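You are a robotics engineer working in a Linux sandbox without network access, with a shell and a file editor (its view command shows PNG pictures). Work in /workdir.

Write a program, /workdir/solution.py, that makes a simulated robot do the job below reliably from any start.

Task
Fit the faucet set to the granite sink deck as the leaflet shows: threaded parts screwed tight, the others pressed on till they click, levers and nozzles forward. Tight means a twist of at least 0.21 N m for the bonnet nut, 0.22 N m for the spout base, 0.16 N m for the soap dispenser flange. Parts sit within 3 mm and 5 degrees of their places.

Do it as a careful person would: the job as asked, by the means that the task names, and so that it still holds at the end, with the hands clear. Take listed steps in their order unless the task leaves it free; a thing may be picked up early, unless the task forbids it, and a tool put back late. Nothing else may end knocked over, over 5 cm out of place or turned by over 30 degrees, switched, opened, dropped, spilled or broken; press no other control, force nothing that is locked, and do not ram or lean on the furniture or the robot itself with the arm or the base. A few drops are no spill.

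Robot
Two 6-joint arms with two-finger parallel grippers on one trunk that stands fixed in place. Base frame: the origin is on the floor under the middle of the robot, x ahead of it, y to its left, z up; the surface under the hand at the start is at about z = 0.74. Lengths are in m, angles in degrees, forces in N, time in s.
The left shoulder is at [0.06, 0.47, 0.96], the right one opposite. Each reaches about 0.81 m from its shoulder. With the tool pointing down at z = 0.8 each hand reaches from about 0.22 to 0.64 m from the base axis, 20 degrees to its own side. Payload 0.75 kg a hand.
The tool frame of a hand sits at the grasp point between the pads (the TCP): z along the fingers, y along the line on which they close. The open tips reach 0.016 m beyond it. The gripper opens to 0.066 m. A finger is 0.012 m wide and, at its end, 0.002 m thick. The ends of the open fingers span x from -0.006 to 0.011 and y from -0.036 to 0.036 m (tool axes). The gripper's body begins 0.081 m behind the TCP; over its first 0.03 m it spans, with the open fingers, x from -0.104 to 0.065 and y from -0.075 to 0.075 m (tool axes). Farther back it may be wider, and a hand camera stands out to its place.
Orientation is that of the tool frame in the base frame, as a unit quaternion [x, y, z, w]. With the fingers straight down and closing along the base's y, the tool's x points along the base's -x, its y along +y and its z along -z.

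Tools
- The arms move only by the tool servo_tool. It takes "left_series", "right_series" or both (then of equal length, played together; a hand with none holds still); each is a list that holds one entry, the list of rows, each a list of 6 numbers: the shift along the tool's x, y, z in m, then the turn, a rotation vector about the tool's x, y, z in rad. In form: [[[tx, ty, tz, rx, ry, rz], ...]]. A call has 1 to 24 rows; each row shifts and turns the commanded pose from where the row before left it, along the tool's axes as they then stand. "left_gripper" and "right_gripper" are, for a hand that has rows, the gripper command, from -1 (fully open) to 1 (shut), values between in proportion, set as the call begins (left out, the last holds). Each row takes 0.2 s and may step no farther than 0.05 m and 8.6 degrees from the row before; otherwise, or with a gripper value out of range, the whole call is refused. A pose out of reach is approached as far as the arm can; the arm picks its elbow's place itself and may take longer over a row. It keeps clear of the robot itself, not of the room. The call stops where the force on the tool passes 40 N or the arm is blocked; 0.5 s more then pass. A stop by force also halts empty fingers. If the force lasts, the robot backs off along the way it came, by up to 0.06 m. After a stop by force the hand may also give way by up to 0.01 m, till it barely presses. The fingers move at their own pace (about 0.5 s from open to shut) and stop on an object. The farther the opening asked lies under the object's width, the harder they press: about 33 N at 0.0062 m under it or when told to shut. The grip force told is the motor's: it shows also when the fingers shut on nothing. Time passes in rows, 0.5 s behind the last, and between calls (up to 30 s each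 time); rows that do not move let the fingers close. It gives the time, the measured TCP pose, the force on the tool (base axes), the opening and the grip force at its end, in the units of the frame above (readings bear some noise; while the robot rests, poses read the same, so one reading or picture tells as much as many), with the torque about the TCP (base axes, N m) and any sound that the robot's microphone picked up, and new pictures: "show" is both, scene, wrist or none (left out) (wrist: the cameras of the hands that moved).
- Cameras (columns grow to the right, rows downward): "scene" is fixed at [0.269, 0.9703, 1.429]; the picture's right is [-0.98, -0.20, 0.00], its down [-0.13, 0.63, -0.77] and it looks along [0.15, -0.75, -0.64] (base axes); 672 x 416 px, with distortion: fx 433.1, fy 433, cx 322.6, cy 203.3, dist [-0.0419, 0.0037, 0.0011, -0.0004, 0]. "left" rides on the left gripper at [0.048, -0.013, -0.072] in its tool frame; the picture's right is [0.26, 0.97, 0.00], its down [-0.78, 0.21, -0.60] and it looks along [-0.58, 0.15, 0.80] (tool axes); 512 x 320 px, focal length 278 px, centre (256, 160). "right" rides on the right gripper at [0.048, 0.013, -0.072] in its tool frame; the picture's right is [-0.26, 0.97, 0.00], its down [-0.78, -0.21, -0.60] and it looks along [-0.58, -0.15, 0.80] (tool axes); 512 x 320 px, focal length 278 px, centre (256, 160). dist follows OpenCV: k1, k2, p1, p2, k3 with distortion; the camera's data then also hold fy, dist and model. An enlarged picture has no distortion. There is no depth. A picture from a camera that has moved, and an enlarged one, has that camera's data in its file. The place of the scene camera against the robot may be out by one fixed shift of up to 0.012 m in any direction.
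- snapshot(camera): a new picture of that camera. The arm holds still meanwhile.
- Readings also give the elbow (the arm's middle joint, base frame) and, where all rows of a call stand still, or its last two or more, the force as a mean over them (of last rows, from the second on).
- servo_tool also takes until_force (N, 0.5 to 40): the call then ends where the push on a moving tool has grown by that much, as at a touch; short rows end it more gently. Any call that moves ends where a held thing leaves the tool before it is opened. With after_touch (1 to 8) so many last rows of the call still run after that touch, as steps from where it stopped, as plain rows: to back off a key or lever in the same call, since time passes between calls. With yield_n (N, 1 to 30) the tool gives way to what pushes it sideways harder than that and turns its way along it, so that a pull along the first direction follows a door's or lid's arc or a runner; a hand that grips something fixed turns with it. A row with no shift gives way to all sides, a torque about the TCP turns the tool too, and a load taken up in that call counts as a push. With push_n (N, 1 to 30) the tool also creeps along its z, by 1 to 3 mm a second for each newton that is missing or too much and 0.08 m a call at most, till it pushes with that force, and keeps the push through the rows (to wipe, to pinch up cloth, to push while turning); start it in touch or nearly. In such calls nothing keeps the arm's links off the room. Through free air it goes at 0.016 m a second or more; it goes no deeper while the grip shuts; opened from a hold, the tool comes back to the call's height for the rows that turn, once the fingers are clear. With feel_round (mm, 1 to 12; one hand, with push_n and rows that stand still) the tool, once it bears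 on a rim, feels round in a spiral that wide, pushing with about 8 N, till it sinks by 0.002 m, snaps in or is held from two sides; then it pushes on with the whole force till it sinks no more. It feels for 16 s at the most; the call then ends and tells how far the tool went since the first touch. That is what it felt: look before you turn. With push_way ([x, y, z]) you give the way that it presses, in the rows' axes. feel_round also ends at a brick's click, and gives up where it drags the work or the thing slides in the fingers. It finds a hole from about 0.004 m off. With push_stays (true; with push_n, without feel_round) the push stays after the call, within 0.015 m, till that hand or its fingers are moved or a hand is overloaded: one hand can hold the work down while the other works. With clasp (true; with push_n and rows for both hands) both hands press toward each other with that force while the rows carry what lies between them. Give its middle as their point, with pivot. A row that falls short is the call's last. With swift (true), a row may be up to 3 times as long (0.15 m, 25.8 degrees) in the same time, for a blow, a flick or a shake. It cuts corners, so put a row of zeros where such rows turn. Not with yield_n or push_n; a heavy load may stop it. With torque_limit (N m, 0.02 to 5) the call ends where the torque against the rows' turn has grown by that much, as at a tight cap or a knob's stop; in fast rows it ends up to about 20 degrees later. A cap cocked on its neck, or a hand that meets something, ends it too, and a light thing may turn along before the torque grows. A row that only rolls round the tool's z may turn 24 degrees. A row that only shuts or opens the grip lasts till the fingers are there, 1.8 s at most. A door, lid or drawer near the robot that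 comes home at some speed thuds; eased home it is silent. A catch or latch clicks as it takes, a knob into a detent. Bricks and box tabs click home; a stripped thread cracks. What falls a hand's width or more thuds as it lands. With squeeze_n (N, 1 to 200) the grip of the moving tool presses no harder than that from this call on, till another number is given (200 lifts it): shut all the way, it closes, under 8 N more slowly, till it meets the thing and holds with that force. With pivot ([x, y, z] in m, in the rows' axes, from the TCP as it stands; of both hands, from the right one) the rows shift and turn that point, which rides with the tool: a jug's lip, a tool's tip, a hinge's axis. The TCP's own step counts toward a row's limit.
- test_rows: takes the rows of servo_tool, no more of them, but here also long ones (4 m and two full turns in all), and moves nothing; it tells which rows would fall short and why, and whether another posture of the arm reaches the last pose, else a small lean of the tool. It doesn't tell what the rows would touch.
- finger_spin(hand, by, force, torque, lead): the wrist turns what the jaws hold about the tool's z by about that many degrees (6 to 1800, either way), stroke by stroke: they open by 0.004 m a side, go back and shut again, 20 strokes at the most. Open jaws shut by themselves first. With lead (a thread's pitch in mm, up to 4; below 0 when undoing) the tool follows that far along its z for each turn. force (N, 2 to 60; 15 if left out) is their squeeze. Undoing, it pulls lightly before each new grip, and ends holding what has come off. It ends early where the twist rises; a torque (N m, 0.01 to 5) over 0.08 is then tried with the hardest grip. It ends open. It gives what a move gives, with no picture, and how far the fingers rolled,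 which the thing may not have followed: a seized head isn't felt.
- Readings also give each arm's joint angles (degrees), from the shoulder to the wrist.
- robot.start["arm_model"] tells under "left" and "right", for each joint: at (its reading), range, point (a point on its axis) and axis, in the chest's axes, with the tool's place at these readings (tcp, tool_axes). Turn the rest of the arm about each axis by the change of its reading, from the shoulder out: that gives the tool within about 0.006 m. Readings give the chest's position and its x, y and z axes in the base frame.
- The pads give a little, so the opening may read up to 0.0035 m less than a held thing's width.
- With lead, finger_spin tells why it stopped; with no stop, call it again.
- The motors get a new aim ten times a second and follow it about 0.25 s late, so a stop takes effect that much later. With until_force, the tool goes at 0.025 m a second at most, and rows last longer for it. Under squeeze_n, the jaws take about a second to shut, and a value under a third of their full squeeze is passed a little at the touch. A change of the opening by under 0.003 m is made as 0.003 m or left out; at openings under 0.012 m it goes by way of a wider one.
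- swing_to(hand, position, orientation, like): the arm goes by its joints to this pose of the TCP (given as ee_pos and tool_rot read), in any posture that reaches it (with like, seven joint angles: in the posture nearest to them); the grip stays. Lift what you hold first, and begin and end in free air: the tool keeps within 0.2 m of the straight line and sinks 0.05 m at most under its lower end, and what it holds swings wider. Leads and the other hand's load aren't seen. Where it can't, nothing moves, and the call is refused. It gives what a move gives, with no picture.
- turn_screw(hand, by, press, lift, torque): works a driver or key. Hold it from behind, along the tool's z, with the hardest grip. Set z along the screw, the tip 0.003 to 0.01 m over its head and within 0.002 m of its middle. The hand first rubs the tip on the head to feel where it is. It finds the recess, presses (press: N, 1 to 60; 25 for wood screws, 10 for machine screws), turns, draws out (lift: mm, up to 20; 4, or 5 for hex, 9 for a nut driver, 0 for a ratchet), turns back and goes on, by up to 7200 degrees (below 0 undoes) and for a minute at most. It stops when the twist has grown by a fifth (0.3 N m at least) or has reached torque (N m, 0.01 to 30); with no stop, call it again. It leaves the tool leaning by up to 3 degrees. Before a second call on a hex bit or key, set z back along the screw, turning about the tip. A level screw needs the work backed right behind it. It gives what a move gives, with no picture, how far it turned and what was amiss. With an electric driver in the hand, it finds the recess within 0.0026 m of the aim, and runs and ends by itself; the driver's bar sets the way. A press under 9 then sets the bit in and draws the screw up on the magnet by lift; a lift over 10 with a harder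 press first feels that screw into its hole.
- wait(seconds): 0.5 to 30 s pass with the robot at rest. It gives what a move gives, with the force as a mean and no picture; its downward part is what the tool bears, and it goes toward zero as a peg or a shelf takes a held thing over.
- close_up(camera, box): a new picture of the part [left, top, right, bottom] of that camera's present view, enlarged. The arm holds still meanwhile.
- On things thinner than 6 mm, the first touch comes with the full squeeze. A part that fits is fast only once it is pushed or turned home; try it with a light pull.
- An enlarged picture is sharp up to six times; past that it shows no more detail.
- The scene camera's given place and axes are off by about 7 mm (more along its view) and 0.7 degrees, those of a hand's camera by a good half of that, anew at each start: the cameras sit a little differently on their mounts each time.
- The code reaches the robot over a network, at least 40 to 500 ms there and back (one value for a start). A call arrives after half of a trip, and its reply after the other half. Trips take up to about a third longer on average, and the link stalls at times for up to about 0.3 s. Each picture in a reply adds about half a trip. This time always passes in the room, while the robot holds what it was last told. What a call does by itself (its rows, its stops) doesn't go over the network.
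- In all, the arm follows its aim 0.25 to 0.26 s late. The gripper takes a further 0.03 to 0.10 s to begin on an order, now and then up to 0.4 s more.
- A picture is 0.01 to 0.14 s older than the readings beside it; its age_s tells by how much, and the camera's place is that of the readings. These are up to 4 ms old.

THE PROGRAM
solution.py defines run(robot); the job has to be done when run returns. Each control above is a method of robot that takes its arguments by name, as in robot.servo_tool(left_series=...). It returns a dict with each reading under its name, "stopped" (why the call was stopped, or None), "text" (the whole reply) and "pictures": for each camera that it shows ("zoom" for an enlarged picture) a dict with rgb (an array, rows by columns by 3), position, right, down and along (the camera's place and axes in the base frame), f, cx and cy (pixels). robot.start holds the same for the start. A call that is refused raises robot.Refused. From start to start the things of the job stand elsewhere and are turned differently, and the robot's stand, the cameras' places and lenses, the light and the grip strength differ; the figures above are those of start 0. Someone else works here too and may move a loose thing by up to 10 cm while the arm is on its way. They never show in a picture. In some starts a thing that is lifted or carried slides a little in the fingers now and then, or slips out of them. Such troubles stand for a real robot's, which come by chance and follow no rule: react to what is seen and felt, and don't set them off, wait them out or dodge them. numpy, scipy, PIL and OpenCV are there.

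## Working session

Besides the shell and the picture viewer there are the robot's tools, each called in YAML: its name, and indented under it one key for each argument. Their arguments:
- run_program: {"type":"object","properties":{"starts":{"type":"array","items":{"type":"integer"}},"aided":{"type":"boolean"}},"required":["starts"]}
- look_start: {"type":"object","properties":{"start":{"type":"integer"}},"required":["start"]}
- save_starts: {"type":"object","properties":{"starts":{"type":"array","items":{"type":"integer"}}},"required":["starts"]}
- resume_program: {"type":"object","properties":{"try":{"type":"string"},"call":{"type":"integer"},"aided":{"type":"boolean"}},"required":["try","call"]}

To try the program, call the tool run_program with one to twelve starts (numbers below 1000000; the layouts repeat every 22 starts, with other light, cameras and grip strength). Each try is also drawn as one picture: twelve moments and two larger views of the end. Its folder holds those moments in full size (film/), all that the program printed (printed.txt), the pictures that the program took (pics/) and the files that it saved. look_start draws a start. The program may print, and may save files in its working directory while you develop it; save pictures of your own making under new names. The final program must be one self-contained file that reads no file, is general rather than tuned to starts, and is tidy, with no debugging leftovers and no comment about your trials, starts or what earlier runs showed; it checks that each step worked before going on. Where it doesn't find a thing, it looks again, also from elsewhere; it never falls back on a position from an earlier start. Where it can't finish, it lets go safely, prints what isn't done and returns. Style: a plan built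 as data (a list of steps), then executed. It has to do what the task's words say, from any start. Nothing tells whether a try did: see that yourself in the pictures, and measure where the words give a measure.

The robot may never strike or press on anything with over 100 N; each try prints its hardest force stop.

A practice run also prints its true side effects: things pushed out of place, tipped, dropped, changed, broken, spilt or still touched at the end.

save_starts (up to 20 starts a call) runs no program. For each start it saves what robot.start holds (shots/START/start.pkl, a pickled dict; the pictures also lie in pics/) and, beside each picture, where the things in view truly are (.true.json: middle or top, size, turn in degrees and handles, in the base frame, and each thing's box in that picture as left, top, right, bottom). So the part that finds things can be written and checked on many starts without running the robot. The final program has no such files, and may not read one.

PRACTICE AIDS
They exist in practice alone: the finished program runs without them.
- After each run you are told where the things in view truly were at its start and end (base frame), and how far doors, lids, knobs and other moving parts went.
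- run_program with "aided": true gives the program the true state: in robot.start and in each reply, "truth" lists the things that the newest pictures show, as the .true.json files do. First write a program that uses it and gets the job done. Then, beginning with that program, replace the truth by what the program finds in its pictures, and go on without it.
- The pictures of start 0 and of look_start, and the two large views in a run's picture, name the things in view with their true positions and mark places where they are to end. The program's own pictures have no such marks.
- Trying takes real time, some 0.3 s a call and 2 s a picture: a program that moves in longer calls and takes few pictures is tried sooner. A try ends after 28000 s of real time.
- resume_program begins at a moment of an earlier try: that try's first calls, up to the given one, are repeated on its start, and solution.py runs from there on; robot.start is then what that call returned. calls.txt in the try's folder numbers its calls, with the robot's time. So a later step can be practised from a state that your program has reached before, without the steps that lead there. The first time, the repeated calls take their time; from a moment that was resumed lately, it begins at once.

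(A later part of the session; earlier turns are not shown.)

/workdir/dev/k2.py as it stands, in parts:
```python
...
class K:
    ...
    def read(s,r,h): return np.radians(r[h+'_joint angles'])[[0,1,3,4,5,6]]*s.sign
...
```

```bash
cd /workdir; cat > tmp/h2.py <<'E'
import re,glob,numpy as np,collections
R=collections.defaultdict(list)
for d in sorted(glob.glob('runs/042_start*')+glob.glob('runs/041_start2[269]')+glob.glob('runs/041_start34')+glob.glob('runs/041_start41')):
    L=open(d+'/out.txt').read().split('\n');on=False
    for i,l in enumerate(L):
        if l.startswith('STEP'): part=' '.join(l.split()[2:-2]).split()[-1];on=False
        m=re.match(r'(\d+) t\d+ \w n\d+ .*?at \[(.*?)\] err \[(.*?)\].*gap (\S+)(?: push (\d+))?',l)
        if m: last=m
        if l.startswith('  enter') and 'MISS' not in l and part in('lever','button','cap','cover','holder','head','spout'):
            on=True;z0=float(last[2].split()[2]);g0=float(last[4]);tr=[];snap='snap' in last.string
            if snap: R[part].append('early');on=False
        elif on and m and m[5]:
            z=float(m[2].split()[2]);tr.append(z)
            if 'snap' in l: R[part].append(f'{z0-z:.0f}/{m[5]}');on=False
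        elif on and m and tr: R[part].append(f'NO{d[-2:]}:{z0-min(tr):.0f},g{float(m[4])-g0:.1f}');on=False
for k,v in R.items(): print(k,' '.join(v))
E
python3 tmp/h2.py; cat src/20_view.py | sed -n 1,100p; cat src/72_survey.py | sed -n 60,204p
```

```text
lever 9/12 7/19 9/11 11/14 10/19 9/16 11/16 13/14 9/14 8/13 14/26 11/25 6/18 7/12 9/9 8/8 9/21 10/14 9/19 10/14 8/16 8/15 8/13 7/9 11/18 9/15 9/15 11/18 6/16 8/6 8/16 11/11 10/11 7/12 8/10 12/19 8/19
button 3/16 3/13 4/16 1/8 5/9 2/17 4/16 2/11 7/19 5/13 6/18 2/11 1/8 3/22 4/10 4/16 5/17 5/19 4/12 3/12 4/6 3/7 4/11 2/9 5/17 3/17 2/17 4/18 3/9 3/12 7/16 5/11
cap 2/17 4/12 2/12 3/14 3/16 4/9 6/7 1/16 5/16 5/10 1/9 7/21 4/12 4/10 6/11 5/15
cover 25/17 20/11 21/25 32/17 20/21 20/12 29/33 24/14 24/15 17/9 27/19 20/17 23/11 23/10
holder 8/18 NO26:4,g0.0 7/16 6/2 4/13 7/17 8/13 9/15 4/9 6/3 8/10 8/16 8/20 9/13
head 5/16 7/9 2/15 NO20:30,g-1.2 5/5 3/10 4/12 3/5 2/18 5/13 7/21 6/13 3/7 5/10
spout 12/11 7/17 15/21 16/26 16/22 17/14 14/22 16/14 8/13 16/21 NO53:22,g0.0 13/17 12/17
# ---------------------------------------------------------------- pictures and self-calibration

# Unknown errors of one arm and their likely size: joint offsets, sag under load, play, camera shift and turn.
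ERROR_SPREAD = np.r_[np.array([3, 3, 3, 4, 4, 4]) * DEG, np.array([1e-3, 0.1, 0.1, 0.2, 0.2, 1e-3]) * DEG,
                     np.array([1e-3, 0.1, 1e-3, 0.1, 0.1, 0.1]) * DEG, [3 * MM] * 3, [0.5 * DEG] * 3]

# One finger as convex pieces in the tool frame, from levels of (z, least x, greatest x, thickness) in mm.
FINGER_LEVELS = [(16.5, -2, 8, 2), (0, -9, 12, 8), (-35, -23, 20, 19), (-47, -28, 27, 24), (-58, -27, 21, 26)]
FINGER = [np.array([(x, y, z) for z, low, high, thickness in pair for x in (low, high) for y in (0, thickness)]) * MM
          for pair in zip(FINGER_LEVELS, FINGER_LEVELS[1:])]


class View:
    """A picture from a hand camera, with the camera's true place."""

    def __init__(self, arm, picture):
        self.arm, self.read, self.gap = arm, arm.read.copy(), arm.gap
        self.rgb = np.ascontiguousarray(picture["rgb"])
        self.focal = picture["f"]
        self.centre = np.array([picture["cx"], picture["cy"]]) - 0.5
        self.size = np.array(self.rgb.shape[1::-1])
        given = shift(*picture["position"])
        given[:3, :3] = Rotation.from_matrix(np.array([picture[k] for k in ("right", "down", "along")]).T).as_matrix()
        self.mount = inverse(arm.chain(self.read)[-1]) @ given
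        self.locate()
        self.clear = self.free_of_fingers()

    def locate(self):
        """Places the camera by the arm's present calibration."""
        self.q = self.read + self.arm.reading_error(self.read)
        self.tool = self.arm.chain(self.q)[-1]
        self.pose = self.tool @ self.mount @ from_step(self.arm.errors[18:])
        self.eye = self.pose[:3, 3]

    def project(self, points):
        """Pixels and depths of points."""
        local = (points - self.eye) @ self.pose[:3, :3]
        depth = np.maximum(local[..., 2], 1e-3)
        return local[..., :2] / depth[..., None] * self.focal + self.centre, depth

    def rays(self, pixels):
        flat = (pixels - self.centre) / self.focal
        return np.concatenate([flat, np.ones_like(flat[..., :1])], -1) @ self.pose[:3, :3].T

    def within(self, frame):
        """This view with its camera placed in another frame."""
        moved = copy.copy(self)
        moved.pose = inverse(frame) @ self.pose
        moved.eye = moved.pose[:3, 3]
        return moved

    def with_gap(self, gap):
        """This view with the fingers at another opening."""
        changed = copy.copy(self)
        changed.gap = gap
        changed.locate()
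        changed.clear = changed.free_of_fingers()
        return changed

    def enlarged(self, points):
        """A close-up of the points, taken from the same place."""
        pixels = np.clip(self.project(points)[0], 0, self.size)
        half = np.maximum(np.ptp(pixels, axis=0) / self.size * 0.55 + 0.03, 1 / 12).max() * self.size
        if half[0] > 0.36 * self.size[0]:
            return self
        middle = np.clip((pixels.min(0) + pixels.max(0)) / 2, half, self.size - half)
        box = np.rint(np.r_[middle - half, middle + half]).astype(int).tolist()
        return View(self.arm, self.arm.robot.close_up(camera=self.arm.name, box=box)["pictures"]["zoom"])

    def free_of_fingers(self):
        mask = np.ones(self.rgb.shape[:2], np.uint8)
        for side, piece in itertools.product((1, -1), FINGER):
            corners = (piece + [0, self.gap / 2, 0]) * [1, side, 1]
            pixels = np.clip(self.project(apply(self.tool, corners))[0], -2e4, 2e4)
            cv2.fillConvexPoly(mask, cv2.convexHull(pixels.astype(np.int32)), 0)
        return cv2.erode(mask, np.ones((1, int(self.focal / 25)), np.uint8), borderValue=1) & cv2.erode(
            mask, np.ones((int(self.focal / 25), 1), np.uint8), borderValue=1)

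    def shows(self, points, others=()):
        """Which points are in the picture, with no finger and none of the other (shape, pose) in front."""
        pixels = np.rint(self.project(points)[0])
        seen = ((pixels >= 3) & (pixels < self.size - 3)).all(-1)
        seen[seen] = self.clear[tuple(pixels[seen].astype(int).T[::-1])]
        for shape, pose in others:
            if seen.any():
                local = inverse(pose)
                seen[seen] = ~shape.hides(apply(local, points[seen] + 2.5 * MM * unit(self.eye - points[seen])),
                                          apply(local, self.eye[None])[0])
        return seen

    def sensitivity(self):
        """Shift and turn of the camera for a unit of each error of its arm (6 x errors)."""
        pivots, axes, _ = self.arm.axes(self.q)
        joints = np.vstack([np.cross(axes, self.eye - pivots).T, axes.T])
        loads = self.arm.loads(self.read)
        return np.hstack([joints, joints * loads, joints * np.tanh(loads / 0.05), np.kron(np.eye(2), self.pose[:3, :3])])


class Calibration:
    """Finds the errors of both arms by bundle adjustment of the features that their pictures share."""
        for self.arm in self.arms:
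            self.park()
        for _ in range(3):
            for view in self.tour(varied=True):
                calibration.add(view)
            if calibration.adjust():
                heights = calibration.points[:, 2] - DECK_HEIGHT
                self.scene.table = np.median(heights[np.abs(heights - TABLE) < 0.014])
                return calibration.views, calibration.points
        raise Failed("the cameras can't be calibrated")

    def find_deck(self, overview, views):
        scene, deck = self.scene, self.scene.shapes["deck"]
        if not scene.things:
            scene.add("deck", np.eye(4))
            for kind, y in STATIONS.items():
                scene.add(kind, shift(y=y * MM))
        rough = [confirm(deck, pose, views, (3, 3, 1, 0.1, 0.1, 1))
                 for pose in overview.search(deck, turned(deck, shift(z=DECK_HEIGHT), math.pi), 3)]
        moved = max(rough, key=MERIT)[1] @ turn(2, [0, math.pi]) @ inverse(scene.deck.pose)
        merit, moved = max((confirm(scene.assembly(), pose, views, (2, 2, 1, 0.01, 0.01, 0.5), count=10) for pose in moved), key=MERIT)
        if merit < RECOGNISED:
            raise Lost("the deck can't be found")
        scene.move_deck(moved)
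        scene.table = scene.deck.pose[2, 3] - DECK_HEIGHT

    def find_leaflet(self, points):
        """Puts a board through the feature points that rise behind the deck."""
        offsets = points - self.scene.deck.middle
        points = near = points[(np.abs(offsets - [0.25, 0, 0.13]) < [0.19, 0.4, 0.15]).all(1)]
        for limit in (0.05, 0.02, 0.008, 0.004):
            if len(near) < 20:
                return
            middle = near.mean(0)
            normal = np.linalg.svd(near - middle, full_matrices=False)[2][2]
            near = points[np.abs((points - middle) @ normal) < limit]
        normal *= np.sign(normal[2])
        pose = shift(*middle) @ turn(2, math.atan2(-normal[1], -normal[0])) @ turn(1, -math.acos(normal[2]))
        across = np.percentile(apply(inverse(pose), near)[:, 1], [3, 97]).mean()
        self.scene.add("leaflet", pose @ shift((self.scene.table - middle[2]) / pose[2, 0], across), loose=True)

    def candidates(self, kind, overview, oddness):
        """Poses at which a kind of thing may be, each with how unusual it is."""
        shape, found = self.scene.shapes[kind], []
        if kind in ("tray", "stand"):
            return [(pose, 0) for pose in overview.search(shape, turned(shape, np.eye(4), math.pi), 3)]
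        if family(kind) in SLOTS:
            holder, x, y, z = SLOTS[family(kind)]
            slots = [thing.pose @ turn(2, end) @ shift(-x * MM, side * MM, z * MM) for thing in self.scene.of_kind(holder)
                     for end in (0, math.pi) for side in {y, -y}]
            found = [(slot @ turn(2, yaw * DEG), 0) for slot in slots for yaw in (range(-48, 49, 6) if kind == "spout" else [0])]
        for poses, odd in self.lying(kind) if oddness or not found else ():
            found += [(pose, odd) for pose in overview.search(shape, poses, 5)] if odd <= oddness else []
        return found

    def lying(self, kind):
        """For each way that a part can rest: its poses at all headings, and how unusual it is."""
        shape = self.scene.shapes[kind]
        for rest, oddness in rest_poses(kind, shape):
            period = 2 * math.pi if family(kind) in KEYED or abs(rest[2, 2]) < 0.99 else math.pi / 3 if kind == "nut" else 0
            yield turned(shape, rest, period), oddness

    def on_top(self, kind, overview):
        """Offers of the poses in which a part may have fallen on the deck, the tray or the stand."""
        scene, shape, offers = self.scene, self.scene.shapes[kind], []
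        for top, (poses, _) in itertools.product(scene.of_kind("deck", "tray", "stand"), self.lying(kind)):
            height = top.pose[2, 3] + top.shape.high[2] - scene.table
            found = [Thing(kind, shape, pose) for pose in overview.search(shape, shift(z=height) @ poses, 60)]
            found = [thing for thing in found if (np.abs(apply(inverse(top.pose), thing.middle[None])[0, :2]) < top.shape.high[:2]).all()]
            offers += [(kind, thing.pose, 2) for thing in found
                       if not any(thing.overlaps(other) for other in scene.on_deck() if other is not top)][:3]
        return offers

    def recognise(self, wanted, views, offers):
        """Adds the wanted kinds to the scene at the offered (kind, pose, oddness) that match best; returns those still wanted."""
        scene, rated = self.scene, []
        for kind, pose, oddness in offers:
            shape = scene.shapes[kind]
            others = scene.around(apply(pose, shape.middle[None])[0])
            lean = 0.05 if pose[2, 2] > 0.999 and kind != "spout" else 1.5
            fits = [confirm(shape, pose, views, (2.5, 2.5, 1, lean, lean, 4), others)]
            if kind == "sprayer" and fits[0][0] > 0.17:
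                fits += [confirm(shape, rolled, views, (3, 3, 1, 6, 6, 4), others) for rolled in fits[0][1] @ turn(2, SPINS[::6])]
            merit, pose = max(fits, key=MERIT)
            thing, holders = Thing(kind, shape, pose, True), ["tray", "stand"] if oddness > 1 else SLOTS.get(family(kind), [])[:1]
            gain = merit - 0.03 * oddness - RECOGNISED
            if gain > 0:
                rivals = [other for other in scene.things if other.kind not in holders and (other.loose or oddness < 2)]
                rated.append((gain - sum(0.2 if other.kind == "leaflet" else 1 for other in rivals if thing.overlaps(other)), thing))
        places = []
        for gain, thing in sorted(rated, key=MERIT, reverse=True):
            place = next((place for place in places if thing.overlaps(next(iter(place.values()))[1])), None)
            if place is not None:
                place.setdefault(thing.kind, (gain, thing))
            elif gain > 0:
                places.append({thing.kind: (gain, thing)})
        gains = np.reshape([max(place.get(kind, [0])[0], 0) for kind in wanted for place in places], (len(wanted), len(places)))
        chosen = {row: places[column][wanted[row]][1] for row, column in zip(*linear_sum_assignment(gains, maximize=True)) if gains[row, column]}
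        scene.things += chosen.values()
        return [kind for row, kind in enumerate(wanted) if row not in chosen]

    def on_station(self, step):
        """Offers of the poses in which a part may have been left on its station."""
        yaws = SPINS[::3] if family(step.part) in KEYED else SPINS[:12:3] if step.part == "nut" else [0]
        poses = [shift(z=rise * MM) @ turn(2, yaw) for rise in np.arange(0, step.entry - step.seat + 4, 4) for yaw in yaws]
        if step.ring:
            poses += [shift(z=(step.entry + 1) * MM) @ turn(2, yaw) @ shift(-12 * MM) @ turn(1, tilt * DEG) @ shift(14 * MM)
                      for yaw in SPINS[::6] for tilt in (15, 22, 29, 36, 44)]
        return [(step.part, self.home(step) @ pose, 2) for pose in poses]

    def find_all(self, views, steps, points=None):
        """Finds the deck, the tray, the stand and the parts for the steps anew; returns the kinds that it could not find."""
        scene, overview, parts = self.scene, Overview(views, self.scene.table), [step.part for step in steps]
        known = [thing for thing in scene.things + scene.unseen if thing.is_part]
        earlier = [(thing.kind, thing.pose, 0) for thing in known]
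        scene.things = [thing for thing in scene.things if not thing.loose or thing.kind == "leaflet"]
        scene.unseen = known
        self.find_deck(overview, views)
        if points is not None:
            self.find_leaflet(points)
        self.recognise(["tray", "stand"], views, [(kind, *offer) for kind in ("tray", "stand") for offer in self.candidates(kind, overview, 0)])
        overview.blot_out([thing for thing in scene.things if thing.shape.radius > 0.1])
        parts = self.recognise(parts, views, [offer for offer in earlier if offer[0] != steps[0].part])
        for oddness in (1,) if earlier else (0, 1):
            offers = [(kind, *offer) for kind in sorted(set(parts)) for offer in self.candidates(kind, overview, oddness)]
            offers += [offer for offer in earlier + self.on_station(steps[0]) if offer[0] in parts] if earlier else []
            parts = self.recognise(parts, views, offers)
        if earlier and steps[0].part in parts:
            parts = self.recognise(parts, views, self.on_top(steps[0].part, Overview(views, scene.table)))
        scene.things += [Thing("rails", scene.shapes["rails"], thing.pose, True) for thing in scene.of_kind("tray")]
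        scene.unseen = [thing for thing in known if thing.kind in parts and not any(map(thing.overlaps, scene.of_kind(thing.kind)))]
        return parts

    def survey(self, steps):
        """Looks over the table, and again from other places while a part for the steps is missing."""
        scene = self.scene
        views, points = (self.tour(), None) if scene.things else self.calibrate()
        for _ in range(2):
            if not self.find_all(views, steps, points):
                break
            views, points = views + self.tour(), None
        else:
            self.find_all(views, steps)
        if scene.area is None:
            scene.area = np.vstack([apply(thing.pose, thing.shape.sparse)[:, :2] for thing in scene.things if thing.kind != "sprayer"])
```

```bash
cd /workdir; for s in 30 63 33 37; do echo "== $s"; awk '/^STEP 18 /{p=1} /^STEP 19/{exit} p' runs/042_start$s/steps.txt | grep -v "^STEP" | sed -E 's/  +/ /g; s/grip sprayer //; s/ lean [0-9]+//;s/ missing \[\]//' | cut -c1-130 | tr '\n' ';' | cut -c1-1100; echo; done; grep -A3 "FREE\|no free" runs/042_start40/steps.txt | cut -c1-200 | head; for s in 32 33; do awk '/^STEP 17 /{p=1} /^STEP 18/{exit} p' runs/042_start$s/steps.txt | tr '\n' ';' | sed -E 's/  +/ /g'; echo; done; grep -B2 -A5 TROUBLE runs/042_start21/steps.txt | cut -c1-150;  grep -B2 -A7 "TROUBLE.*lever" runs/042_start56/steps.txt | cut -c1-150; grep -h -A2 "TROUBLE.*not where" runs/042_start{20,25,53}/steps.txt | grep -v "spout is\|^FIND\|--\|STEP" | cut -c1-150
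```

```text
== 30
 grab #983 l cost 19 10/9.0 tilt 26 at [665 382 749] > [333 -52]; TROUBLE #986 Lost('the fingers met something on their way to the sprayer') < fit mount grab grab;FIND #1020 26 82 s; grab #1023 l cost 19 10/9.0 tilt 27 at [665 381 749] > [370 73]; TROUBLE #1027 Lost('the fingers met something on their way to the sprayer') < fit mount grab grab;FIND #1062 26 79 s; MOVED stand [503 372 755] by 8; MOVED spout [535 380 844] by 5; grab #1064 l cost 21 10/9.0 tilt 31 at [666 380 748] > [327 -52]; grab #1081 r cost 12 34/9.0 tilt 30 at [373 -84 752]; enter #1096 calls 6 [0.7 0.6]; check #1107 h -1.2 turn 83.4; grab #1109 r cost 3 88/9.0 tilt 39 at [542 -69 858]; face #1118 -1.4; check #1122 h 0.1 turn -0.6;

== 63
 grab #1072 r cost 14 34/9.0 tilt 35 at [361 -9 752]; TROUBLE #1077 Lost('the fingers met something on their way to the sprayer') < fit mount grab grab;FIND #1110 26 71 s; grab #1114 r cost 14 34/9.0 tilt 35 at [361 -9 752]; TROUBLE #1119 Lost('the fingers met something on their way to the sprayer') < fit mount grab grab;FIND #1153 26 54 s; grab #1158 r cost 14 34/9.0 tilt 37 at [361 -8 753]; enter #1177 calls 7 [-0.5 -0.6]; check #1187 h 1.0 turn 63.6; grab #1189 r cost 1 88/9.0 tilt 19 at [564 -161 859]; check #1199 h -1.9 turn -0.3;

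== 33
 TROUBLE #1097 Lost('the sprayer is not where it was') < fit mount aim_at sight;FIND #1130 26 67 s; grab #1134 l cost 10 34/9.0 tilt 42 at [362 686 752]; enter #1153 calls 7 [-0.2 -0.1]; check #1162 h -0.3 turn 88.3; grab #1165 r cost 9 88/9.0 tilt 49 at [491 83 859]; face #1172 -1.5; check #1176 h -0.3 turn 28.1; grab #1179 l cost 1 88/9.0 tilt 19 at [486 89 859]; check #1189 h -2.0 turn -1.0;

== 37
 grab #945 l cost 13 34/9.0 tilt 14 at [514 532 750] > [358 50]; grab #963 r cost 10 34/9.0 tilt 31 at [302 34 750]; enter #979 calls 7 [-1.4 -1.2]; check #989 h -0.6 turn 97.2; TROUBLE #991 Lost('the sprayer is not where it was') < fit finish straighten aim_at sight;FIND #1023 26 204 s; MOVED sprayer [559 -61 859] by 6; check #1028 h -0.0 turn 143.6; grab #1031 l cost 21 60/9.0 tilt 49 at [561 -61 858]; face #1038 -2.2; check #1042 h 1.1 turn 101.8; grab #1045 r cost 22 34/9.0 tilt 50 at [554 -63 856]; check #1055 h -0.4 turn 58.1; grab #1057 r cost 2 88/9.0 tilt 34 at [550 -60 857]; face #1065 1.7; check #1069 h 0.6 turn -1.1; grab #1070 r cost 2 88/9.0 tilt 39 at [548 -56 858]; again #1082 True clicks 0; check #1084 h 0.9 turn -1.1;

STEP 17 pump head #950 t2027; grab #953 l cost 4 grip pump head 3/9.0 tilt 15 at [451 74 751] > [403 -13]; grab #969 r cost 1 grip pump head 3/9.0 tilt 25 at [383 -1 751]; enter #984 calls 5 [-1.4 -0.8]; check #993 h -0.4 turn 3.7 lean 1; grab #994 r cost 0 grip pump head 3/9.0 tilt 26 at [566 -105 857]; face #1003 -2.4; check #1007 h -0.1 turn 3.2 lean 1; grab #1008 r cost 0 grip pump head 3/9.0 tilt 31 at [565 -105 857]; face #1020 -6.6; check #1024 h -0.2 turn 3.2 lean 1;
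STEP 17 pump head #1017 t2501; grab #1020 l cost 5 grip pump head 3/9.0 tilt 0 at [318 367 751] > [367 51]; grab #1034 l cost 1 grip pump head 3/9.0 tilt 25 at [347 40 752]; enter #1049 calls 5 [-0.7 1.8]; face #1053 -4.0; check #1062 h -0.2 turn -3.9 lean 1; grab #1063 l cost 0 grip pump head 3/9.0 tilt 26 at [464 14 859]; face #1074 3.0; check #1078 h -0.2 turn -3.6 lean 1; grab #1079 l cost 0 grip pump head 3/9.0 tilt 26 at [464 14 859]; face #1091 12.6; check #1095 h -0.3 turn -3.2 lean 1;
STEP 5 nut #389 t975
  grab #392 l cost 1 grip nut 2.5/9.0 tilt 25 at [384 -37 745]
  TROUBLE #398 Lost('the nut is not in the fingers') < fit mount lift feel_load
FIND #434 26 missing [] 16 s
  MOVED tray [498 -370 757] by 8 lean 0
  MOVED blue button [472 -397 776] by 8 lean 0
  MOVED red button [475 -341 776] by 8 lean 0
  MOVED rails [498 -370 779] by 8 lean 0
  check #850 h 0.8 turn -13.8 lean 0
  grab #851 l cost 1 grip hot lever 14/9.0 tilt 25 at [482 52 862]
  TROUBLE #859 Lost('the hot lever is not in the fingers') < fit finish mount lift feel_load
FIND #892 26 missing [] 50 s
  MOVED hot lever [485 56 863] by 5 lean 0
STEP 9 hot lever #892 t2251
  check #897 h 1.1 turn -26.4 lean 0
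  grab #901 l cost 1 grip hot lever 14/9.0 tilt 25 at [485 56 864]
  enter #919 calls 6 [-0.2 0.4]
  check #929 h 0.0 turn 0.9 lean 1
  TROUBLE #572 Lost('the escutcheon is not where it was') < fit mount aim_at sight
  MOVED sprayer [228 578 740] by 7 lean 102
  TROUBLE #151 Lost('the red cartridge is not where it was') < fit mount aim_at sight
  TROUBLE #220 Lost('the spout base is not where it was') < fit mount aim_at sight
  MOVED spout base [438 181 762] by 67 lean 0
  TROUBLE #1020 Lost('the sprayer is not where it was') < fit mount aim_at sight
LEFT ['spout'] #1513 t 3697 cpu 959 real 5175 MB 374
```

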